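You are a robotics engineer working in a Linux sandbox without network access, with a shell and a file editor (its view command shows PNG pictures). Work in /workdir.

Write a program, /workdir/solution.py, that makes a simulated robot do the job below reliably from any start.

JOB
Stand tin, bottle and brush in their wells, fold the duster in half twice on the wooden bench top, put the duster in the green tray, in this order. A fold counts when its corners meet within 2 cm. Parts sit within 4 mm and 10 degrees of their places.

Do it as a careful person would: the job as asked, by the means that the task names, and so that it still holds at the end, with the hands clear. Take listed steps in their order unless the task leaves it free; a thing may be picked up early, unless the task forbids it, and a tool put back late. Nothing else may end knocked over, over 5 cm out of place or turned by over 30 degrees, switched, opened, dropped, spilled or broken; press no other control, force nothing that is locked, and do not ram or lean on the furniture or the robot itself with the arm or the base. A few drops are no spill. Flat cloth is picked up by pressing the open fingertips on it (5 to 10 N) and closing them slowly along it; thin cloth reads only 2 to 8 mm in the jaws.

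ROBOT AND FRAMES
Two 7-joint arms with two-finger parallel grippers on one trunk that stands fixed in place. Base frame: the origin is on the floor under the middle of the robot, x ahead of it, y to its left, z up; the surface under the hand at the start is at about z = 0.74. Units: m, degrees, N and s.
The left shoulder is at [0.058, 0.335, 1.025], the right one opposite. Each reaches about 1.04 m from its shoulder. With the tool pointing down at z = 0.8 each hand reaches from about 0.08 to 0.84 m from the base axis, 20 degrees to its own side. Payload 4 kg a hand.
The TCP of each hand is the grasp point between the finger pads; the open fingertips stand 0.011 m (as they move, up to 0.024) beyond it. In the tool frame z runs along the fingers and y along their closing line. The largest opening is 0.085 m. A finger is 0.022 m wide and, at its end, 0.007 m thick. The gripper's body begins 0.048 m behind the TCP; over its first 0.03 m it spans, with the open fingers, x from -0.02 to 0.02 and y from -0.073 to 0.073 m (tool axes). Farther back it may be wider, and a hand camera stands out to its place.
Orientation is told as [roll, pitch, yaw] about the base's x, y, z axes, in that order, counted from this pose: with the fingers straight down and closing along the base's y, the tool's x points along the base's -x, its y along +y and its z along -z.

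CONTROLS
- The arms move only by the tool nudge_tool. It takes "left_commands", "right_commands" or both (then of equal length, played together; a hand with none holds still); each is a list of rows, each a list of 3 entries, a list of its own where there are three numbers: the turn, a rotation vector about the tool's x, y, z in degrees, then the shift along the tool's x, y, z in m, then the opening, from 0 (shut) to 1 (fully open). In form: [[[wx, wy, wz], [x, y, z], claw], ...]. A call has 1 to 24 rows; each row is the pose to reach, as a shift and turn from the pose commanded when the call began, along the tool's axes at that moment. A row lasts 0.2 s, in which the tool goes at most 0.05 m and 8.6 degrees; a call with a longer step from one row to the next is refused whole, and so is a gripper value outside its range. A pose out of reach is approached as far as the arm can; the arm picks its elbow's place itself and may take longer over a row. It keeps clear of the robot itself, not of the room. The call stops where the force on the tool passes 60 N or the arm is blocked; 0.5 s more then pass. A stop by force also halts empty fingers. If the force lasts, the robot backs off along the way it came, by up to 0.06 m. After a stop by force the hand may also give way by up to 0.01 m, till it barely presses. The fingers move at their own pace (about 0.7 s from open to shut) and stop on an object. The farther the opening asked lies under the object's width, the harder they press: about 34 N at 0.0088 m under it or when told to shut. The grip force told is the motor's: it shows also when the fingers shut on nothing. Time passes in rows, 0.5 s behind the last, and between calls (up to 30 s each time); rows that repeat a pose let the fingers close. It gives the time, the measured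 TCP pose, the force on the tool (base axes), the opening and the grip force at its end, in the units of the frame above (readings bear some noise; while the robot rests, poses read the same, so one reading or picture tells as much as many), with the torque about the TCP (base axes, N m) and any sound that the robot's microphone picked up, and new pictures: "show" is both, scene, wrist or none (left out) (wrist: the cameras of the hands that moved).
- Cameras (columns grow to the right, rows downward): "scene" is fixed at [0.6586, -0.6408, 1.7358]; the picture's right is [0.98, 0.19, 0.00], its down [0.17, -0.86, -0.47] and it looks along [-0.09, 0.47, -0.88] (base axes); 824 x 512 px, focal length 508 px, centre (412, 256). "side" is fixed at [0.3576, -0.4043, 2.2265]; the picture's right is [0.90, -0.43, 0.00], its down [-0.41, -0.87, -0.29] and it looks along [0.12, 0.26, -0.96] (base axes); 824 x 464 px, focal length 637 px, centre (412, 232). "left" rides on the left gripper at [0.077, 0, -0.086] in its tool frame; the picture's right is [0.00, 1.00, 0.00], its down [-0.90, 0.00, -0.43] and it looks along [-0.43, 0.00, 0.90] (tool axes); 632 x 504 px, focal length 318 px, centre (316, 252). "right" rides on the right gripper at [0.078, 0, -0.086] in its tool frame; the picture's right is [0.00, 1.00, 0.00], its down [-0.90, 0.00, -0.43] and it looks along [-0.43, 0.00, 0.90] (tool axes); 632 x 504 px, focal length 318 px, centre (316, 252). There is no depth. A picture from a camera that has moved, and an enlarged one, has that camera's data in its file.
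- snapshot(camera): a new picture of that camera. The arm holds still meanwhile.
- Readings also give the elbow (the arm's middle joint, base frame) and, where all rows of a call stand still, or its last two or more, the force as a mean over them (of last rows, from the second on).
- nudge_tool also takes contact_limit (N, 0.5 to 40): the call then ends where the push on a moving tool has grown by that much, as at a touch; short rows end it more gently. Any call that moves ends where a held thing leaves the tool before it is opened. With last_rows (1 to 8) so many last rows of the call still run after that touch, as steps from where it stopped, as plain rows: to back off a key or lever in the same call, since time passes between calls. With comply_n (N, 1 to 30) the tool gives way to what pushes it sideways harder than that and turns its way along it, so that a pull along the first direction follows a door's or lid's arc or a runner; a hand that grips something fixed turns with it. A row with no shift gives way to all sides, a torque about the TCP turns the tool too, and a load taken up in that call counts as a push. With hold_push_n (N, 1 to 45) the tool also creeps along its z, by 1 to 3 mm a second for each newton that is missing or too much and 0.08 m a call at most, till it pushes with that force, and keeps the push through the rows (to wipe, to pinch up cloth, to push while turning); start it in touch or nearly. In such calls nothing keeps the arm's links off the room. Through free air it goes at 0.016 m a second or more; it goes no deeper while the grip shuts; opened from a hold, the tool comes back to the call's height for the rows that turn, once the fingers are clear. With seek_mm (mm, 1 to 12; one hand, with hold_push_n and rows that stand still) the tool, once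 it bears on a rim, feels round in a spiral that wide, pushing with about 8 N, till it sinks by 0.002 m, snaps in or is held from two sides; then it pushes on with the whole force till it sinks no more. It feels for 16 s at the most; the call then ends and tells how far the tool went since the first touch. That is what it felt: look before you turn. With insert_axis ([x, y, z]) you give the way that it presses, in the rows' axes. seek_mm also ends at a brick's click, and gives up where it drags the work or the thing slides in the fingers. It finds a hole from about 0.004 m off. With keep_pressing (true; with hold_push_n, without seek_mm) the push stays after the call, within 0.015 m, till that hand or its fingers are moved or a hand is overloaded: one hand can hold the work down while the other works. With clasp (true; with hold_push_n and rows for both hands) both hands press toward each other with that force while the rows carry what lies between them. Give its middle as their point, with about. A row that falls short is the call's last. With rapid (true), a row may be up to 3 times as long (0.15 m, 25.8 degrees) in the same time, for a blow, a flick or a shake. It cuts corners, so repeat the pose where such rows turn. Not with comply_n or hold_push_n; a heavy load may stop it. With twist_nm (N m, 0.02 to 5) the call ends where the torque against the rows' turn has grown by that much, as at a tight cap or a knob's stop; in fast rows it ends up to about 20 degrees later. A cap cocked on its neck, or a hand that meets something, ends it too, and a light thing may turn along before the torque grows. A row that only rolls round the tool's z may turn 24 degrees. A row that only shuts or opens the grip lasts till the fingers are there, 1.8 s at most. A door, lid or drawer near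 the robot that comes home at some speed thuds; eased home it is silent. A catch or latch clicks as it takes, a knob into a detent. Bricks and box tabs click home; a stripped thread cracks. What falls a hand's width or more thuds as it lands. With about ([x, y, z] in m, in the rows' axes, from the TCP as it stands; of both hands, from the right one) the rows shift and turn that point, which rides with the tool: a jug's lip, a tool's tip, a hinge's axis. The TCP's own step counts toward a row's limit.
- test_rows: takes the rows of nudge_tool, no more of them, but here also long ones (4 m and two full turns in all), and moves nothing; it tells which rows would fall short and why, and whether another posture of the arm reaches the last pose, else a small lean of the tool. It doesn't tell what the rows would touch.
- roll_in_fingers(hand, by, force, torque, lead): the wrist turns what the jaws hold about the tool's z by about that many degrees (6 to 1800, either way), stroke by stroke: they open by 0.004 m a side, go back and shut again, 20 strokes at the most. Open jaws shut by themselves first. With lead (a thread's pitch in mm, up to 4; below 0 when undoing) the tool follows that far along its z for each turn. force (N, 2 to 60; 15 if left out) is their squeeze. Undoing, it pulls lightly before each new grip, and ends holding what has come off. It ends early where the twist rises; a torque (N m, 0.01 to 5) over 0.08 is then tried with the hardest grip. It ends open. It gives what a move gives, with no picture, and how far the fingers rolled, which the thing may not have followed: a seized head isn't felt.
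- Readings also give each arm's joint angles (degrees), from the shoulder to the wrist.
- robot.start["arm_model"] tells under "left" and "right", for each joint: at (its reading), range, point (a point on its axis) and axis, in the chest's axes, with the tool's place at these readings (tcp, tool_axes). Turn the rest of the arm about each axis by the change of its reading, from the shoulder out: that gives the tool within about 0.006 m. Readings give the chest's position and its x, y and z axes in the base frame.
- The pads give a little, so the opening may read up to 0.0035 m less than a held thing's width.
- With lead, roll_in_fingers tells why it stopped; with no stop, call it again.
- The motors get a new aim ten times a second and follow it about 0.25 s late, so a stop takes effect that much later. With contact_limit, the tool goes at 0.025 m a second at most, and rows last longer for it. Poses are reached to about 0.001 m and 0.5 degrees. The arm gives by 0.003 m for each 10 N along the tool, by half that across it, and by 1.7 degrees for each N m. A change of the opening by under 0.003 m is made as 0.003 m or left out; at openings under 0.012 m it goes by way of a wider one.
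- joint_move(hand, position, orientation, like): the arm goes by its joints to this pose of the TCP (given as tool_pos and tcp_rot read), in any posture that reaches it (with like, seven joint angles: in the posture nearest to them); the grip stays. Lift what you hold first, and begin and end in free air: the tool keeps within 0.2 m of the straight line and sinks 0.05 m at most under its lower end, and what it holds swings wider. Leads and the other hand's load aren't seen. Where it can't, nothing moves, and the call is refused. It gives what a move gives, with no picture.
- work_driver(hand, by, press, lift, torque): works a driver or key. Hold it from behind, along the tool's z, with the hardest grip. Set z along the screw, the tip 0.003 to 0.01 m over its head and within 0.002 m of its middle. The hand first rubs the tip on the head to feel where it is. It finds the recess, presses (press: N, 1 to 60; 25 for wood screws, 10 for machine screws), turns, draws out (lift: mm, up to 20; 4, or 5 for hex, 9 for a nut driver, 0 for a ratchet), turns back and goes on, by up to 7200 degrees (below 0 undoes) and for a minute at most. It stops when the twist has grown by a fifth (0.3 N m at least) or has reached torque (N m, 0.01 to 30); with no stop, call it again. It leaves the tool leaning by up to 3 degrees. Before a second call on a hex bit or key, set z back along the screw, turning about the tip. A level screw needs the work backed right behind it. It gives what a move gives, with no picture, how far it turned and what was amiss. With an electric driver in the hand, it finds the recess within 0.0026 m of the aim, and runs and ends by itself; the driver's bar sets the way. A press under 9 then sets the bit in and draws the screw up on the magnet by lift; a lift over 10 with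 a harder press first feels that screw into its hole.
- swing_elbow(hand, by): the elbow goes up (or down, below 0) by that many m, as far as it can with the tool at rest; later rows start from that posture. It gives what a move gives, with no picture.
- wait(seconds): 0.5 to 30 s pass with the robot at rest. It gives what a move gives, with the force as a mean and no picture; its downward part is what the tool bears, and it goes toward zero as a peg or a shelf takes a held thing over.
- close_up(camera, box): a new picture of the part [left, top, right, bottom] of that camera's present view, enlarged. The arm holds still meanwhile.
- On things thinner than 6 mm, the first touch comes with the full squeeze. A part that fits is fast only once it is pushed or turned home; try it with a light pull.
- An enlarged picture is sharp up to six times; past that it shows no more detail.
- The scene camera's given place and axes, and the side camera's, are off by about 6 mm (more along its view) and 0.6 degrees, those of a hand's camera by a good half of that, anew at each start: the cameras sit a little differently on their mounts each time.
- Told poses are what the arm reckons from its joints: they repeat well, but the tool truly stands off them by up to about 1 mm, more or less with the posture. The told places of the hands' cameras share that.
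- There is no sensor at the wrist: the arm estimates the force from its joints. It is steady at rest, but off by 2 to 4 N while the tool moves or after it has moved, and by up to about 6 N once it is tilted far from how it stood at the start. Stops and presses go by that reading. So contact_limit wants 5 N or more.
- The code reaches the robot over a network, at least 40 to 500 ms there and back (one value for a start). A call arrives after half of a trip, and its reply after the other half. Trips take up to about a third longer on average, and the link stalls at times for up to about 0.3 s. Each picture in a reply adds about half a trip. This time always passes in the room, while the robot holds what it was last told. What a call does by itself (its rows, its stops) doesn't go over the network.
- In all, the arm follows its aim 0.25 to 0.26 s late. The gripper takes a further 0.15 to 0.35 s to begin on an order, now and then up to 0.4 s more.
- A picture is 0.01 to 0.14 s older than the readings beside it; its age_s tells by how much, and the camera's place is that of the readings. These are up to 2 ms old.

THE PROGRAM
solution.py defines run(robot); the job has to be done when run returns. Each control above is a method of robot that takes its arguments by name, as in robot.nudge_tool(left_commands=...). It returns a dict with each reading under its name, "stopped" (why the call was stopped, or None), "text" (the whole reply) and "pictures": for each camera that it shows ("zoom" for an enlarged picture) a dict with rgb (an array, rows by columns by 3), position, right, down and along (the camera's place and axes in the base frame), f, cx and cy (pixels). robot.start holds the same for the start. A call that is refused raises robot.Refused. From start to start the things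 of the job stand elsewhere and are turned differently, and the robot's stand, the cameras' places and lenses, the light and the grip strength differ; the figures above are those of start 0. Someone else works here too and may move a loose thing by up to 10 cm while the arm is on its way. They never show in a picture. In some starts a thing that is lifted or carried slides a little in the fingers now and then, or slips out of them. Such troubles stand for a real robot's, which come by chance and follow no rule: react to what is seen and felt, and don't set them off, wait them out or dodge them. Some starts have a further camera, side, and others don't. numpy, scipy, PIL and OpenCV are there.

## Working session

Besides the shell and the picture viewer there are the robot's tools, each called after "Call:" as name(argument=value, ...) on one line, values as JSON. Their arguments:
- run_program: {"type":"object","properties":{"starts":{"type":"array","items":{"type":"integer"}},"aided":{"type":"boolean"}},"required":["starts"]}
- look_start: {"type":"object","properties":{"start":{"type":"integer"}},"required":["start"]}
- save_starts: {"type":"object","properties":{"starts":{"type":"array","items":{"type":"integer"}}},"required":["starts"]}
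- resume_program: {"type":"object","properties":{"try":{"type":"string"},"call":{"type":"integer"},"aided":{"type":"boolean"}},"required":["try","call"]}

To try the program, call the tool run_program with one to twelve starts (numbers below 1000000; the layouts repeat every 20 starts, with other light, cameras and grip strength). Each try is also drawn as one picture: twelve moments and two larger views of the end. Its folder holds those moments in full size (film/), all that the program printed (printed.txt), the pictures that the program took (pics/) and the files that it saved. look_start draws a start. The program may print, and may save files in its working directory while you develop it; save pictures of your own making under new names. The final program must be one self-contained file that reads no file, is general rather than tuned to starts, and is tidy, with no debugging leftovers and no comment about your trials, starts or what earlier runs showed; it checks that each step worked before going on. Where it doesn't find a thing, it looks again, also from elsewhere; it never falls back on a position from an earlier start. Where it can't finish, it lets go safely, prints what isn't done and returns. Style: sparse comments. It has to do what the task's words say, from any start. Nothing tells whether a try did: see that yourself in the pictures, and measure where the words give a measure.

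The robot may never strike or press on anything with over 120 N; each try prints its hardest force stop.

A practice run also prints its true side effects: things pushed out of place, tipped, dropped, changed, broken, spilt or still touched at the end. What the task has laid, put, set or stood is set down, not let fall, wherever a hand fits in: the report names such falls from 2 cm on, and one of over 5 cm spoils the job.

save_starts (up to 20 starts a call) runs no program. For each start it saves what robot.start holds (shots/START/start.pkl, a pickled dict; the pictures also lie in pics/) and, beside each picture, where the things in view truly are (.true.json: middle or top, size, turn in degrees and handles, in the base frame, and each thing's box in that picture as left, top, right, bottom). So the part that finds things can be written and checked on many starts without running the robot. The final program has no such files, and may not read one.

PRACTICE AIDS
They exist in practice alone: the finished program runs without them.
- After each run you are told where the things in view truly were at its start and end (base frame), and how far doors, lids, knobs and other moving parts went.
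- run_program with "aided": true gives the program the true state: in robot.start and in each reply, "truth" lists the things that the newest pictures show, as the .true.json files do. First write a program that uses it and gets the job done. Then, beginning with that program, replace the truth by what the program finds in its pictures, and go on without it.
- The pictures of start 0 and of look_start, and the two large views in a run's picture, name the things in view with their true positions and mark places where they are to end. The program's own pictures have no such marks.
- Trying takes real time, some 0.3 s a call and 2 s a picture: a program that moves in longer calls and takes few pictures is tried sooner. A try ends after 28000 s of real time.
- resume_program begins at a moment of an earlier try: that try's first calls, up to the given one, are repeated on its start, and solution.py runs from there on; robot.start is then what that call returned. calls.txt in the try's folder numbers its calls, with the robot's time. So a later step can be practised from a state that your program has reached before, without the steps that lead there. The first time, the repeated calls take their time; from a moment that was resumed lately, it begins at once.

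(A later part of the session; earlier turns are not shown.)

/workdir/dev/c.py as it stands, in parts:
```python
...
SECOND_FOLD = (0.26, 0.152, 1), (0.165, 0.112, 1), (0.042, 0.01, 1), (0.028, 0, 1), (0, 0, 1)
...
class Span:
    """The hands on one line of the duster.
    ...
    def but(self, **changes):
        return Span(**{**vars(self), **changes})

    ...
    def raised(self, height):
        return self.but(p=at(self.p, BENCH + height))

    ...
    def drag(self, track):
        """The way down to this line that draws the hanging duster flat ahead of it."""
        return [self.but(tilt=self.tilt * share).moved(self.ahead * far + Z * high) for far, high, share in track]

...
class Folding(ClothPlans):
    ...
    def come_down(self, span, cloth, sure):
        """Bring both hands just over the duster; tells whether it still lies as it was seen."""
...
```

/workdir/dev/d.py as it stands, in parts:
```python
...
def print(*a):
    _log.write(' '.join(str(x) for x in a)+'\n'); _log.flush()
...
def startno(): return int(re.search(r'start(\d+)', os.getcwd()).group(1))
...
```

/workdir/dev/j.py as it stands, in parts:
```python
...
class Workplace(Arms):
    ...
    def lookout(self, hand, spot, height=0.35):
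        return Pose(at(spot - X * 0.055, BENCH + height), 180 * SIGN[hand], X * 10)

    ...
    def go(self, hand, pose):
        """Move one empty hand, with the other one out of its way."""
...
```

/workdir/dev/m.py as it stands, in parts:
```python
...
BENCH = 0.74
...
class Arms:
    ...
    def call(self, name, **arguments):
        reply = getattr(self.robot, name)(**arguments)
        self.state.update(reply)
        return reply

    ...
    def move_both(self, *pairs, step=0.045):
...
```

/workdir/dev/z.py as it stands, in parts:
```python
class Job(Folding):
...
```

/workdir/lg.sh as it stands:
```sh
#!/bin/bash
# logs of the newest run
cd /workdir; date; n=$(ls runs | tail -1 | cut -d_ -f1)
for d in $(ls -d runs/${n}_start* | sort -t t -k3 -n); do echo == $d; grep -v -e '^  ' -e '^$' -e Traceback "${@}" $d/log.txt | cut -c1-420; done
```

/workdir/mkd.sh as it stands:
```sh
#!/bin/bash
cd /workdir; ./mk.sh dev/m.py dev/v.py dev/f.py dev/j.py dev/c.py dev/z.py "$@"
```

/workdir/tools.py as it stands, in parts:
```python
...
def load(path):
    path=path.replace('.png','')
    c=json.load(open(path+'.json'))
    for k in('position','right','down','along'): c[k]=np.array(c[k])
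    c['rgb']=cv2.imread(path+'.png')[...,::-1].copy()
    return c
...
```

```bash
cd /workdir && ./lg.sh -e 'take True' -e 'let go seated' -e 'folds 0' -e ' touch ' | cut -c1-170
```

```text
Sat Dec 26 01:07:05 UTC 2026
== runs/042_start183
OFF 26s right 585 37 [ 658. -386.  823.] -135 [31. 31.] [ 13  70 -42  58   4  32  58] stopped in row 5 (right hand): the held thing left the tool; stopped in row 5 (right
31s tin let go NOT SEATED w60.5 inhand[ 17.8 -28.8 206. ] tilt0 z0 well[-29.8 664.6]
149s pinch w2.2/2.5 top37
158s laid tilt[12. 12.] turn90 w2.2/2.5 top21 0-3(-6 2 1) 1-2(-2 1 1) len 318 317
167s seen [158.  320.4] 0.98 yaw0 folds 1 top5 0-3(-6 3 1) 1-2(-2 1 1) len 318 316
194s pinch w2.2/6.1 top35 0-3(-5 2 1) 1-2(-1 2 1) len 282 282
216s shut w2.9/6.1 top47 0-3(-5 2 1) 1-2(0 1 2) len 265 264
226s laid tilt[15. 35.] turn-10 w2.9/6.1 top40 MAX 16 0-3(-12 -3 1) 1-2(1 -9 -2) 3-2(2 4 2)
235s seen [168.8 165.1] 0.93 yaw-19 folds 2 top28 MAX 16 0-3(-13 -3 1) 1-2(1 -9 -2) 3-2(2 4 2)
247s seen [168.7 164.6] 0.93 yaw-18 folds 2 top28 MAX 16 0-3(-13 -3 1) 1-2(1 -9 -2) 3-2(2 4 2)
259s shut w85.0/2.9 top25 MAX 16 0-3(-13 -3 1) 1-2(2 -8 -2) 3-2(2 3 2)
268s laid tilt[32. 32.] turn-12 w85.0/2.9 top27 MAX 13 0-3(-11 -3 1) 1-2(2 -6 -2) 3-2(1 -1 2)
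274s seen [170.6 167.9] 0.94 yaw-14 folds 2 intray [-0.6 -1. ] 87 top24 MAX 13 0-3(-11 -4 1) 1-2(2 -6 -2) 3-2(1 0 2)
274s final True 0.92/0.8 0.85/1.9 0.00/0.9
end
== runs/042_start245
95s brush let go NOT SEATED w32.5 inhand[  2.5  -1.3 110.1] tilt0 z4 well[-78.4 140.1]
108s unwind left
OFF 122s right 132 95 [ 630. -272.  827.] -304 [0. 0.] [  49   82  117   80   94 -118 -175] the arm fell short right hand out of reach, approached as far as the arm can: 
OFF 124s right 29 0 [ 552. -134.  827.] -208 [0. 0.] [  54   88  111   87   90 -111 -175] None right hand out of reach, approached as far as the arm can: row 6 (row 6: jo
OFF 125s right 25 0 [ 552. -134.  821.] -208 [0. 0.] [  55   88  111   87   90 -111 -175] None right hand out of reach, approached as far as the arm can: row 1 (row 1: jo
131s brush let go NOT SEATED w32.0 inhand[  2.6  -0.8 126.2] tilt0 z4 well[-71.4 120.1]
OFF 134s right 87 0 [ 557. -151. 1000.] -208 [0. 0.] [  54   81  117   83   96 -118 -176] None right hand out of reach, approached as far as the arm can: row 1 (row 1: jo
148s unwind right
212s pinch w2.4/2.4 top37
220s laid tilt[12. 12.] turn90 w2.4/2.4 top20 0-3(-6 2 1) 1-2(-1 -1 2) len 320 317
228s seen [159.  319.2] 0.98 yaw0 folds 1 top7 0-3(-6 1 1) 1-2(-1 -1 2) len 319 317
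258s pinch w6.0/6.0 top36 0-3(-8 -1 2) 1-2(-1 0 2) len 282 283
268s laid tilt[15. 35.] turn0 w6.0/4.4 top24 MAX 10 0-3(-7 -3 2) 1-2(-2 -5 -1) 3-2(1 4 2)
277s seen [162.7 162. ] 0.97 yaw-1 folds 2 top17 MAX 11 0-3(-7 -4 2) 1-2(-2 -6 -1) 3-2(0 4 2)
289s shut w85.2/4.1 top16 MAX 9 0-3(-7 -4 3) 1-2(-2 -5 -1) 3-2(1 3 1)
298s laid tilt[0. 0.] turn2 w85.2/4.1 top26 MAX 8 0-3(-4 0 1) 1-2(-1 -5 -1) 3-2(0 1 2)
304s seen [164.5 165.4] 0.97 yaw3 folds 2 intray [-7.7 -0.1] 91 top19 MAX 7 0-3(-4 -1 1) 1-2(-1 -4 -1) 3-2(0 2 2)
304s final True 0.81/0.2 0.85/0.1 0.91/1.2
end
== runs/042_start246
112s pinch w2.4/2.4 top38
120s laid tilt[12. 12.] turn90 w2.4/2.4 top21 0-3(-7 3 1) 1-2(-2 0 2) len 320 317
128s seen [157.7 318.9] 0.98 yaw-0 folds 1 top4 0-3(-8 3 1) 1-2(-2 0 2) len 320 317
157s pinch w4.1/6.7 top36 0-3(-6 2 1) 1-2(-1 1 2) len 287 285
OFF 164s left 178 1 [515.  13. 774.] 160 [-4. 18.] [ 26  48  -3  68  17  76 -14] stopped in row 8 (right hand): the held thing left the tool; stopped in row 8 (right hand
OFF 164s right 178 1 [395.  49. 770.] -200 [31. 26.] [  75   40   24  105   57   -2 -139] stopped in row 8 (right hand): the held thing left the tool; stopped in row 8 (r
164s laid tilt[15. 35.] turn-20 w3.6/0.0 top125 MAX 45 0-3(-7 3 1) 1-2(1 -7 -2) 3-2(-36 -3 -2)
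177s seen [179.7 177.3] 0.72 yaw-4 folds None top38 MAX 42 0-3(-3 6 1) 1-2(0 -7 -2) 3-2(-37 -1 -2)
Stopped: the duster does not lie neatly. Not done: fold the duster twice, put the duster in the tray
end
== runs/042_start247
109s brush let go NOT SEATED w31.7 inhand[ -0.8  -0.4 104.1] tilt0 z4 well[-94.  -84.8]
163s pinch w2.1/2.3 top37
171s laid tilt[12. 12.] turn90 w2.1/2.3 top22 0-3(-8 1 1) 1-2(-2 0 2) len 319 318
180s seen [159.7 321.3] 0.97 yaw0 folds 1 top12 0-3(-8 1 1) 1-2(-2 0 2) len 319 318
204s pinch w2.3/3.6 top30 0-3(-8 -1 0) 1-2(-2 0 2) len 279 280
216s shut w3.6/3.6 top38 0-3(-8 -1 0) 1-2(-2 -1 2) len 266 266
225s laid tilt[15. 35.] turn-20 w3.6/3.6 top31 MAX 11 0-3(-10 0 1) 1-2(-1 -5 -2) 3-2(7 1 2)
236s seen [161.8 162.4] 0.96 yaw-27 folds 2 top18 MAX 10 0-3(-10 1 1) 1-2(-1 -5 -2) 3-2(7 0 2)
244s seen [161.7 162.4] 0.96 yaw-27 folds 2 top18 MAX 10 0-3(-10 1 1) 1-2(-1 -5 -2) 3-2(7 0 2)
254s shut w85.3/3.6 top17 MAX 10 0-3(-10 0 1) 1-2(-1 -5 -2) 3-2(6 0 2)
262s laid tilt[24. 24.] turn29 w85.3/3.1 top23 MAX 8 0-3(-6 -4 0) 1-2(1 -3 -2) 3-2(4 3 2)
269s seen [166.1 166.1] 0.96 yaw25 folds 2 intray [ 0.1 -1.6] 87 top18 MAX 9 0-3(-6 -6 0) 1-2(1 -4 -2) 3-2(4 3 2)
269s final True 0.91/0.2 0.83/1.7 0.89/1.1
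end
== runs/042_start248
107s pinch w2.4/2.4 top37
115s laid tilt[12. 12.] turn90 w2.4/2.4 top20 0-3(-9 1 1) 1-2(-2 -1 2) len 319 317
122s seen [159.9 321. ] 0.97 yaw0 folds 1 top10 0-3(-8 2 1) 1-2(-2 -1 2) len 319 316
147s pinch w3.6/4.0 top36 0-3(-8 0 1) 1-2(-1 0 2) len 284 283
157s laid tilt[15. 35.] turn-20 w3.6/3.6 top25 MAX 69 0-3(-11 1 2) 1-2(1 -3 -1) 3-2(-34 47 -1)
166s seen [202.3 191.1] 0.76 yaw-25 folds None top30 MAX 69 0-3(-10 1 2) 1-2(1 -3 -1) 3-2(-31 51 -1)
Stopped: the duster does not lie neatly. Not done: fold the duster twice, put the duster in the tray
end
== runs/042_start249
106s pinch w2.6/2.6 top38
114s laid tilt[12. 12.] turn90 w2.6/2.6 top21 0-3(-9 2 1) 1-2(-3 1 1) len 319 318
122s seen [159.8 322.2] 0.97 yaw0 folds 1 top9 0-3(-9 2 1) 1-2(-4 1 1) len 319 318
145s pinch w3.2/6.4 top36 0-3(-7 1 1) 1-2(-2 1 1) len 285 285
151s shut w3.8/6.4 top40 0-3(-7 2 1) 1-2(-2 1 1) len 261 260
160s laid tilt[15. 35.] turn-20 w4.5/6.4 top31 MAX 14 0-3(-14 1 1) 1-2(-7 -6 -1) 3-2(3 0 3)
170s seen [165.4 163.3] 0.95 yaw-26 folds 2 top20 MAX 14 0-3(-14 1 1) 1-2(-8 -7 -1) 3-2(3 0 3)
180s shut w85.1/3.5 top21 MAX 13 0-3(-13 1 1) 1-2(-8 -6 -1) 3-2(2 -1 3)
189s laid tilt[16. 16.] turn17 w85.1/3.5 top24 MAX 8 0-3(-7 -4 1) 1-2(-2 -6 -1) 3-2(2 0 3)
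194s seen [165.3 165.3] 0.96 yaw17 folds 2 intray [-0.6  3.1] 87 top20 MAX 9 0-3(-7 -4 1) 1-2(-1 -7 -1) 3-2(2 0 3)
194s final True 0.93/0.3 0.86/0.4 0.91/2.1
end
== runs/042_start250
88s brush let go NOT SEATED w32.4 inhand[  0.5  -0.5 108.3] tilt0 z4 well[ -1.4 158.4]
151s pinch w2.4/2.4 top38
159s laid tilt[12. 12.] turn90 w2.4/2.4 top22 0-3(-10 1 1) 1-2(-2 0 2) len 319 318
167s seen [158.4 320. ] 0.98 yaw-0 folds 1 top11 0-3(-9 1 1) 1-2(-2 0 2) len 319 318
188s pinch w4.0/4.4 top34 0-3(-9 0 1) 1-2(-1 0 2) len 282 282
197s laid tilt[15. 35.] turn-20 w4.0/4.4 top24 MAX 11 0-3(-9 4 1) 1-2(-4 -5 -2) 3-2(5 0 1)
205s seen [162.  161.5] 0.97 yaw-25 folds 2 top21 MAX 12 0-3(-9 4 1) 1-2(-4 -5 -2) 3-2(6 1 1)
216s shut w85.2/3.6 top15 MAX 11 0-3(-8 3 1) 1-2(-4 -5 -2) 3-2(5 -1 2)
225s laid tilt[16. 16.] turn65 w85.2/3.6 top25 MAX 9 0-3(-2 -5 2) 1-2(3 -3 -2) 3-2(0 5 1)
232s seen [164.4 163.5] 0.97 yaw-27 folds 2 intray [-2.9 -1.8] 86 top21 MAX 9 0-3(-2 -5 2) 1-2(3 -3 -2) 3-2(0 5 1)
232s final True 0.92/0.4 0.80/0.7 0.72/0.9
end
== runs/042_start251
122s pinch w2.3/2.3 top38
130s laid tilt[12. 12.] turn90 w2.3/2.3 top20 0-3(-8 2 1) 1-2(-3 0 2) len 319 317
138s seen [158.6 319.8] 0.97 yaw0 folds 1 top12 0-3(-8 1 1) 1-2(-2 0 2) len 318 317
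157s pinch w3.2/5.9 top35 0-3(-10 -3 2) 1-2(-2 1 1) len 280 284
163s shut w4.3/5.9 top35 0-3(-9 -4 2) 1-2(-1 1 1) len 258 263
172s laid tilt[15. 35.] turn0 w4.3/4.3 top25 MAX 12 0-3(-12 -3 1) 1-2(-3 -9 -1) 3-2(3 1 3)
181s seen [164.9 164.1] 0.96 yaw-1 folds 2 top21 MAX 14 0-3(-13 -4 1) 1-2(-3 -10 -1) 3-2(4 1 3)
193s shut w85.1/4.3 top22 MAX 14 0-3(-13 -5 1) 1-2(-3 -9 -1) 3-2(4 1 3)
202s laid tilt[32. 32.] turn-26 w85.1/4.3 top23 MAX 11 0-3(-11 1 1) 1-2(-2 -3 -2) 3-2(3 -2 2)
208s seen [167.8 165.4] 0.95 yaw-27 folds 2 intray [-4.2  5. ] 89 top23 MAX 11 0-3(-11 1 1) 1-2(-2 -3 -2) 3-2(3 -2 2)
208s final True 0.93/1.0 0.86/0.6 0.00/0.8
end
== runs/042_start253
124s pinch w2.4/2.4 top38
133s laid tilt[12. 12.] turn90 w2.4/2.4 top21 0-3(-8 3 1) 1-2(-2 1 1) len 319 317
141s seen [159.1 319.6] 0.98 yaw0 folds 1 top10 0-3(-8 2 1) 1-2(-2 1 1) len 318 317
168s pinch w4.1/3.2 top35 0-3(-7 1 1) 1-2(-2 0 1) len 282 280
185s shut w4.1/2.4 top44 0-3(-7 2 1) 1-2(-2 0 1) len 255 253
191s UNPINCH w84.8/84.0 top33 0-3(-2 5 2) 1-2(-2 0 2) len 291 286
199s seen [170.6 288.6] 0.88 yaw5 folds None top33 0-3(-2 5 2) 1-2(-2 0 2) len 291 286
Stopped: the duster does not lie neatly. Not done: fold the duster twice, put the duster in the tray
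end
== runs/042_start254
105s pinch w2.5/2.5 top37
113s laid tilt[12. 12.] turn90 w2.5/2.5 top22 0-3(-7 2 1) 1-2(-3 0 2) len 319 317
120s seen [158.6 319.4] 0.98 yaw-0 folds 1 top8 0-3(-7 2 1) 1-2(-3 0 2) len 319 317
144s pinch w6.1/6.5 top33 0-3(-6 1 1) 1-2(-2 0 2) len 287 286
153s laid tilt[15. 35.] turn-20 w4.0/4.0 top24 MAX 16 0-3(-15 -1 1) 1-2(-8 -8 -2) 3-2(4 1 2)
162s seen [163.2 164. ] 0.96 yaw-21 folds 2 top23 MAX 16 0-3(-14 -1 1) 1-2(-8 -8 -2) 3-2(4 1 2)
OFF 172s right 137 27 [ 376.  145. 1090.] -180 [10.  0.] [ 175  -47   92  108 -114  -56   64] None right hand out of reach, approached as far as the arm can: row 5 (row 5
182s unwind right
185s seen [163.2 163.8] 0.95 yaw-21 folds 2 top23 MAX 16 0-3(-14 -1 1) 1-2(-8 -8 -2) 3-2(4 1 2)
194s shut w85.3/3.6 top23 MAX 15 0-3(-14 -1 1) 1-2(-8 -8 -2) 3-2(4 0 2)
203s laid tilt[24. 24.] turn3 w85.3/3.6 top23 MAX 9 0-3(-7 -1 1) 1-2(-2 -6 -1) 3-2(3 0 3)
208s seen [164.1 165.4] 0.97 yaw1 folds 2 intray [1.4 0. ] 86 top18 MAX 9 0-3(-7 -2 1) 1-2(-2 -7 -1) 3-2(3 0 3)
208s final True 0.00/0.6 0.00/0.0 0.89/1.7
end
== runs/042_start256
49s tin let go NOT SEATED w60.0 inhand[ -0.4  -0.4 122.5] tilt0 z4 well[-132.6   80.8]
148s pinch w2.5/2.5 top37
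156s laid tilt[12. 12.] turn90 w2.5/2.5 top21 0-3(-7 2 1) 1-2(-1 1 2) len 319 318
164s seen [157.2 319.6] 0.99 yaw-0 folds 1 top3 0-3(-7 1 1) 1-2(-1 1 2) len 318 318
188s pinch w5.5/4.0 top32 0-3(-6 1 1) 1-2(-1 1 2) len 282 282
197s laid tilt[15. 35.] turn-20 w3.2/4.4 top21 MAX 11 0-3(-10 0 1) 1-2(-3 -9 -2) 3-2(4 -1 2)
207s seen [163.5 162.5] 0.95 yaw-20 folds 2 top16 MAX 12 0-3(-10 0 1) 1-2(-3 -8 -2) 3-2(5 0 2)
220s unwind right
227s seen [163.5 162.7] 0.95 yaw-20 folds 2 top16 MAX 12 0-3(-10 0 1) 1-2(-3 -8 -2) 3-2(5 0 2)
236s shut w85.1/4.0 top16 MAX 11 0-3(-10 -1 1) 1-2(-3 -9 -2) 3-2(4 -1 2)
244s laid tilt[32. 32.] turn-6 w85.1/4.0 top22 MAX 8 0-3(-7 -3 1) 1-2(0 -5 -2) 3-2(3 0 2)
250s seen [164.7 165.9] 0.97 yaw-8 folds 2 intray [-2.4  0.2] 86 top16 MAX 7 0-3(-7 -2 1) 1-2(0 -5 -2) 3-2(3 0 2)
250s final True 0.94/0.1 0.81/1.3 0.00/0.4
end
== runs/042_start258
66s unwind right
111s pinch w2.3/2.3 top38
119s laid tilt[12. 12.] turn90 w2.3/2.3 top22 0-3(-9 2 1) 1-2(-2 1 2) len 319 318
127s seen [158.9 319. ] 0.97 yaw-1 folds 1 top11 0-3(-9 2 1) 1-2(-2 1 2) len 319 318
150s pinch w6.1/4.6 top33 0-3(-9 1 1) 1-2(-1 1 1) len 282 282
159s laid tilt[15. 35.] turn-10 w4.9/4.6 top23 MAX 12 0-3(-10 0 1) 1-2(1 -5 -2) 3-2(3 2 2)
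168s seen [164.  161.8] 0.95 yaw-13 folds 2 top18 MAX 12 0-3(-10 0 1) 1-2(0 -6 -2) 3-2(3 2 2)
181s unwind right
190s seen [164.5 161.7] 0.95 yaw-13 folds 2 top18 MAX 12 0-3(-10 0 1) 1-2(0 -6 -2) 3-2(3 2 2)
200s shut w84.7/4.9 top17 MAX 10 0-3(-9 -1 1) 1-2(0 -6 -2) 3-2(3 1 2)
209s laid tilt[32. 32.] turn-30 w84.7/4.9 top22 MAX 8 0-3(-8 0 1) 1-2(0 -4 -2) 3-2(2 -2 2)
215s seen [165.5 164.5] 0.96 yaw-29 folds 2 intray [5.  1.4] 89 top18 MAX 8 0-3(-8 0 1) 1-2(0 -3 -2) 3-2(2 -2 2)
215s final True 0.91/1.3 0.82/1.6 0.86/1.0
end
```

```bash
cd /workdir && cat mont.py; ls runs/042_start248/ runs/042_start248/pics | tail -30; tail -16 runs/042_start248/calls.txt | cut -c1-200; ls runs/042_start246/pics | tail -4; ls runs/042_start253/pics | tail -4
```

```text
import sys,cv2,numpy as np,glob,os
def mont(files,out,cols=3,w=520):
    ims=[]
    for f in files:
        im=cv2.imread(f) if isinstance(f,str) else f
        h=int(w*0.8); s=min(w/im.shape[1],h/im.shape[0])
        im=cv2.resize(im,None,fx=s,fy=s,interpolation=cv2.INTER_AREA)
        c=np.zeros((h,w,3),np.uint8); c[:im.shape[0],:im.shape[1]]=im[:h,:w]
        if isinstance(f,str): cv2.putText(c,os.path.basename(f)[:-4],(4,16),0,0.5,(0,0,255),1)
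        ims.append(c)
    while len(ims)%cols: ims.append(ims[0]*0)
    cv2.imwrite(out,np.vstack([np.hstack(ims[i:i+cols]) for i in range(0,len(ims),cols)]))
if __name__=='__main__':
    mont(sys.argv[3:],'/workdir/v/m.png',int(sys.argv[1]),int(sys.argv[2]))
043_right.json
043_right.png
046_right.json
046_right.png
048_right.json
048_right.png
053_right.json
053_right.png
056_right.json
056_right.png
058_right.json
058_right.png
065_right.json
065_right.png
068_right.json
068_right.png
070_right.json
070_right.png
075_left.json
075_left.png
076_right.json
076_right.png
092_left.json
092_left.png
097_left.json
097_left.png
098_right.json
098_right.png
113_left.json
113_left.png
75 132.4 s nudge_tool
76 133.6 s nudge_tool
77 133.7 s snapshot
78 133.8 s snapshot
79 134.8 s nudge_tool
80 136.0 s nudge_tool
81 144.3 s nudge_tool
82 146.0 s nudge_tool
83 147.0 s nudge_tool
84 149.1 s nudge_tool
85 151.8 s nudge_tool
86 157.3 s nudge_tool
87 159.0 s nudge_tool
88 160.7 s nudge_tool
89 165.7 s nudge_tool
90 165.7 s snapshot
093_right.json
093_right.png
109_left.json
109_left.png
092_right.json
092_right.png
110_left.json
110_left.png
```

View /workdir/runs/042_start248/film.png

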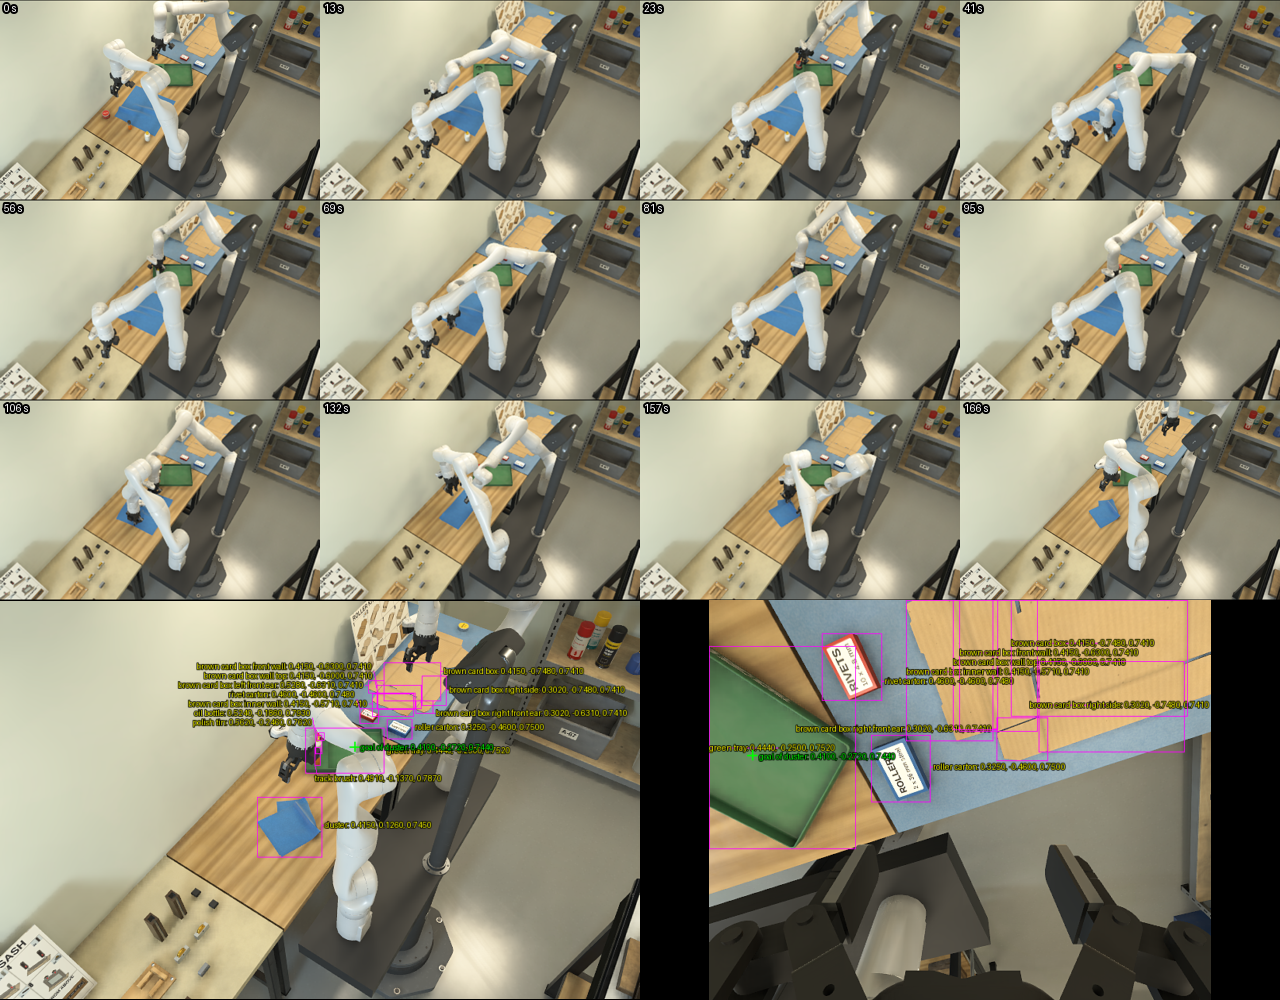

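```bash
cd /workdir && python3 mont.py 3 520 runs/042_start248/pics/113_left.png runs/042_start246/pics/109_left.png runs/042_start253/pics/110_left.png; ls runs/042_start248/film; grep -h OFF runs/042_start246/log.txt
```

```text
00_0s.png
01_13s.png
02_23s.png
03_41s.png
04_56s.png
05_69s.png
06_81s.png
07_95s.png
08_106s.png
09_132s.png
10_157s.png
11_166s.png
OFF 164s left 178 1 [515.  13. 774.] 160 [-4. 18.] [ 26  48  -3  68  17  76 -14] stopped in row 8 (right hand): the held thing left the tool; stopped in row 8 (right hand): the held thing left the tool; the commanded pose is now the measured one
OFF 164s right 178 1 [395.  49. 770.] -200 [31. 26.] [  75   40   24  105   57   -2 -139] stopped in row 8 (right hand): the held thing left the tool; stopped in row 8 (right hand): the held thing left the tool; the commanded pose is now the measured one
```

View /workdir/v/m.png

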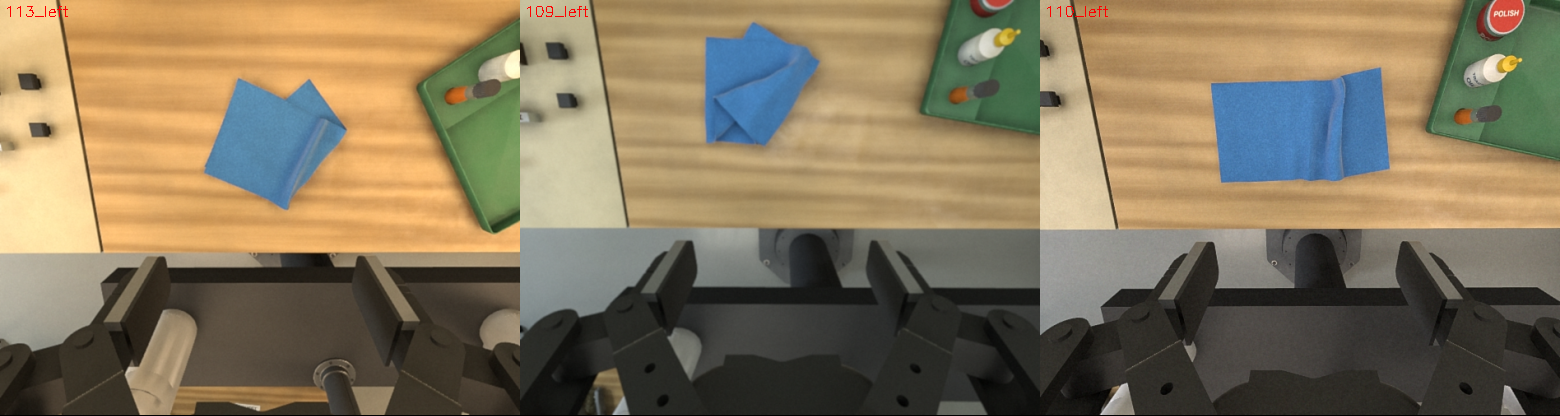

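```bash
cd /workdir && grep -l "left the tool" runs/*/log.txt runs/*/printed.txt 2>/dev/null | while read f; do echo $f $(grep -m1 "left the tool" $f | cut -c1-110); done; ls runs | cut -d_ -f1 | uniq -c | tail -25 | tr '\n' ' '; cat dev/res.py rr.sh mkres.py | head -60
```

```text
runs/006_start112/log.txt STOP stopped in row 18 (left hand): the held thing left the tool; the commanded pose is now the measured one
runs/006_start52/log.txt STOP stopped in row 16 (left hand): the held thing left the tool; the commanded pose is now the measured one
runs/006_start92/log.txt STOP stopped in row 5 (right hand): the held thing left the tool; the commanded pose is now the measured one
runs/012_start12/log.txt STOP stopped in row 5 (right hand): the held thing left the tool; the commanded pose is now the measured one
runs/013_start52/log.txt STOP stopped in row 3 (right hand): the held thing left the tool; the commanded pose is now the measured one
runs/018_start153/log.txt STOP stopped in row 7 (left hand): the held thing left the tool; the commanded pose is now the measured one
runs/025_start170/log.txt OFF 77s right 461 1 [ 522.4 -213.3 829.4] -125 [17.4 24.5 -0. ] [-115.9, -56.9, -145.2, 71.8, -57.2, 36.9, 46
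runs/025_start183/log.txt OFF 63s right 228 2 [ 675.6 -311. 838.2] -148 [31.3 19.7 -0. ] [-0.6, 49.0, -27.7, 92.4, 47.9, 9.7, -22.6] r
runs/025_start209/log.txt OFF 22s right 596 2 [ 616.5 -405.8 823.5] -127 [13.3 17.5 -0. ] [26.2, 56.8, -44.0, 58.6, 42.5, 55.7, -15.8]
runs/026_start52/log.txt OFF 76s left 84 0 [397.7 62.5 934. ] 180 [25. -0. 0.] [52.7, 25.7, 1.2, 124.6, 55.7, 22.8, -102.5] left join
runs/026_start92/log.txt OFF 39s left 97 0 [527.3 202. 936.3] 96 [0. 0. 0.] [0.8, 39.7, -23.3, 94.6, 19.3, 49.7, 51.9] left joints all
runs/030_start32/log.txt OFF 75s left 88 3 [609.8 -41.2 774.5] 170 [ 2.6 14.8 0. ] [26.7, 61.5, -17.0, 51.2, 26.8, 75.5, -34.0] stoppe
runs/035_start19/log.txt OFF 73s left 1 0 [528. 151.8 937.5] 190 [-2.6 14.8 0. ] [26.4, 37.6, -2.7, 75.2, 13.6, 77.0, -42.9] stopped
runs/035_start79/log.txt OFF 93s left 32 5 [522.6 152. 937.5] 190 [-2.6 14.8 0. ] [28.1, 37.8, -0.8, 73.7, 8.9, 75.5, -38.9] stopped
runs/035_start99/log.txt OFF 84s left 1 0 [532.6 153.9 937.5] 190 [-2.6 14.8 0. ] [27.5, 38.0, -0.5, 74.4, 12.7, 77.2, -41.4] stopped
runs/039_start205/log.txt OFF 22s right 586 0 [ 494. -284. 824.] -123 [16. 25.] [ 46 59 -16 61 20 32 -8] stopped in row 5 (right h
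runs/039_start213/log.txt OFF 21s left 468 102 [ 642. -210. 823.] 167 [21. -5.] [ 27 59 24 59 2 70 -104] stopped in row 5 (
runs/039_start229/log.txt OFF 26s right 640 3 [ 613. -408. 823.] -118 [10. 20.] [ 31 63 -41 52 39 53 -4] stopped in row 5 (right h
runs/040_start72/log.txt OFF 129s left 5 0 [537. 107. 786.] 181 [-10. -0.] [ 18 52 -9 77 4 60 -27] stopped in row 2 (right hand)
runs/042_start183/log.txt OFF 26s right 585 37 [ 658. -386. 823.] -135 [31. 31.] [ 13 70 -42 58 4 32 58] stopped in row 5 (right
runs/042_start246/log.txt OFF 164s left 178 1 [515. 13. 774.] 160 [-4. 18.] [ 26 48 -3 68 17 76 -14] stopped in row 8 (right hand)
      6 018       4 019       8 020       1 021       1 022       1 023       1 024      12 025       6 026       6 027       6 028       6 029       6 030       6 031       1 032       1 033       1 034       6 035       6 036       6 037       6 038      12 039      12 040      12 041      12 042 
def resumed(robot, calibrate=False):
    a=Folding(robot); a.low,a.high=np.array([0.562,-0.025])-TOP_SIZE/2,np.array([0.562,-0.025])+TOP_SIZE/2
    n=int(re.search(r'start(\d+)', os.getcwd()).group(1))
    a.tray=Tray(0.517,-0.289,8) if n%20==19 else Tray(0.578,-0.259,-11)
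    for it in a.items: it.foot=a.tray.well(it); a.seated.append(it)
    for h in HANDS:
        a.mount[h]=np.zeros(6); a.gains[h]=1.0
        if calibrate:
            pic=a.snap(h); a.mount[h]=camera_mount(pic,a.pose(h),a.width(h)); a.gains[h]=white_balance(View(pic,a.mount[h]))
    return a
def runno(): return int(re.search(r'(\d+)_start', os.getcwd()).group(1))
def held_span(a):
    L,R=(a.pose(h).backed(-reach(0)).p for h in HANDS)
    return Span((L+R)/2,bearing(L-R),np.linalg.norm(L-R)/2,(180,-180),(0,25))
#!/bin/bash
# rr.sh FIRST LAST npics width : logs and zoom pictures of resumed runs
cd /workdir; date; F=""
for n in $(seq -f %03g $1 $2); do for d in runs/${n}_start*; do echo == $d; grep -v -e '^  ' -e '^$' -e Traceback $d/log.txt | cut -c1-260; F="$F $(ls $d/pics/*.png | grep -e zoom -e mark | tail -${3:-4})"; done; done
python3 mont.py ${5:-${3:-4}} ${4:-380} $F
import pickle,glob,sys,numpy as np
out={}
for run in sys.argv[1:]:
    L=[pickle.load(open(f,'rb')) for f in sorted(glob.glob(f'runs/{run}/look*.pkl'))]
    c=lambda x: np.round(x,5).tolist()
    out[int(run.split('start')[1])]=dict(mount={l['hand']:c(l['mount']) for l in L},gains={l['hand']:c(l['gains']) for l in L},low=c(L[-1]['low']),high=c(L[-1]['high']),tray=c(L[-1]['tray']))
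open('dev/res.py','w').write(f'''
RES={out!r}
def resumed(robot):
    a=Folding(robot); r=RES[int(re.search(r'start(\\d+)', os.getcwd()).group(1))]
    a.mount={{h:np.array(v) for h,v in r['mount'].items()}}; a.gains={{h:np.array(v) for h,v in r['gains'].items()}}
    a.low,a.high,a.tray=np.array(r['low']),np.array(r['high']),Tray(*r['tray'])
    for it in a.items: it.foot=a.tray.well(it); a.seated.append(it)
    return a
def runno(): return int(re.search(r'(\\d+)_start', os.getcwd()).group(1))
''')
```

```bash
cd /workdir && for s in 246 248 250 247 249 254 256 258 251 183 245; do t=$(grep -m1 -A2 'folds 1' runs/042_start$s/log.txt | grep pinch | cut -ds -f1); t2=$(grep 'laid tilt\[15' runs/042_start$s/log.txt | cut -ds -f1); echo $s $(awk -v a=$((t2-11)) -v b=$((t2+1)) '$2>a && $2<b {printf "%s:%s ", $1, $2}' runs/042_start$s/calls.txt); done; python3 - <<'E'
import pickle
d=pickle.load(open('/workdir/shots/0/start.pkl','rb'))
import pprint; pprint.pprint(d['arm_model']['right'],width=200)
E
ls runs/042_start246
```

```text
246 77:154.7 78:156.0 79:157.1 80:159.2 81:161.7 82:163.9
248 83:147.0 84:149.1 85:151.8 86:157.3
250 101:186.2 102:187.4 103:188.5 104:190.5 105:193.1 106:197.4
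247 107:216.0 108:218.2 109:220.8 110:225.2
249 82:151.1 83:153.1 84:155.9 85:159.9
254 78:142.5 79:143.5 80:145.6 81:148.6 82:152.7
256 102:187.1 103:188.1 104:190.1 105:192.8 106:196.8
258 81:149.0 82:150.0 83:152.0 84:155.2 85:159.3
251 87:163.2 88:165.2 89:168.6 90:172.5
183 92:215.8 93:218.2 94:221.7 95:226.2
245 113:257.2 114:258.4 115:260.5 116:264.3 117:268.5
{'at': [-33.72, 37.0, -77.35, 87.09, 36.16, 84.7, 135.56],
 'axis': [[0.0, 0.0, 1.0], [0.5551, 0.8318, 0.0], [-0.5006, 0.3341, -0.7986], [-0.5266, 0.6147, 0.5873], [-0.7116, -0.6967, 0.0911], [-0.6996, 0.7145, -0.0004], [-0.0012, -0.0006, 1.0]],
 'point': [[0.06, -0.33, -0.1284], [0.057, -0.3345, 0.0], [0.1588, -0.4101, 0.168], [0.2608, -0.4764, 0.3398], [0.4057, -0.3273, 0.3245], [0.481, -0.2534, 0.3149], [0.4811, -0.2532, 0.1474]],
 'range': [[-175.0, 175.0], [-126.0, 126.0], [-175.0, 175.0], [2.0, 145.0], [-175.0, 175.0], [-117.0, 117.0], [-175.0, 175.0]],
 'slides': [False, False, False, False, False, False, False],
 'tcp': [0.4812, -0.2531, 0.0054],
 'tool_axes': [[-1.0, 0.0008, -0.0012], [0.0008, 1.0, 0.0006], [0.0012, 0.0006, -1.0]]}
calls.txt
film
film.png
log.txt
pics
printed.txt
solution.py
```

```bash
cd /workdir && cat > dev/e15.py <<'E'

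def run(robot):
  try:
    a=Job(robot); k=startno()//20%12
    x,y,turn=[(.40,.08,-20),(.46,.04,-20),(.55,.08,-10)][k%3]; sw=[0,-.04,-.09,-.15][k//3]
    print('V',x,y,turn,sw)
    J=lambda h:' '.join('%d'%round(v) for v in a.state[h+'_joint angles'])+' E'+str(np.round(np.array(a.state[h+'_elbow'])*1000).astype(int))
    held=Span([0.60,0.04,0.8],0,0.058,(180,-180),(10,20))
    way=held.but(p=[x,y,BENCH+.011],turn=turn,tilt=(15,35)).drag(SECOND_FOLD)
    for rep in (0,1):
        a.go('left',a.lookout('left',np.array([.6,.04,.74])))
        a.come_down(held.raised(0.03),None,True)
        a.move_both(held.raised(0.172),step=0.025)
        if not rep: print('lift',J('right'))
        t=a.state['time']; a.move_both(way[0],step=0.025)
        print('way0',J('right'),'%.1fs'%(a.state['time']-t))
        if sw:
            r=a.call('swing_elbow',hand='right',by=sw)
            if not rep: print('swung',J('right'),r['text'][:100].replace('\n',' '))
        if rep:
            t=a.state['time']; a.move_both(*way[1:],step=0.02); print('lay',J('right'),'%.1fs'%(a.state['time']-t))
        else:
            for i in range(4):
                n=max(1,int(np.ceil(np.linalg.norm(way[i+1].p-way[i].p)/0.04)))
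                for j in range(n):
                    t=a.state['time']; a.move_both(way[i].but(p=way[i].p+(way[i+1].p-way[i].p)*(j+1)/n),step=0.02)
                    if i<2 or i==3: print(' r',J('right'),'%.1fs'%(a.state['time']-t))
            print('left',J('left'))
            a.move_both(way[-1].raised(0.15))
  except Exception: print(traceback.format_exc())
E
./mkd.sh dev/d.py dev/e15.py; cp dev/c.py dev/c_direct2.py
```

```text
(no output)
```

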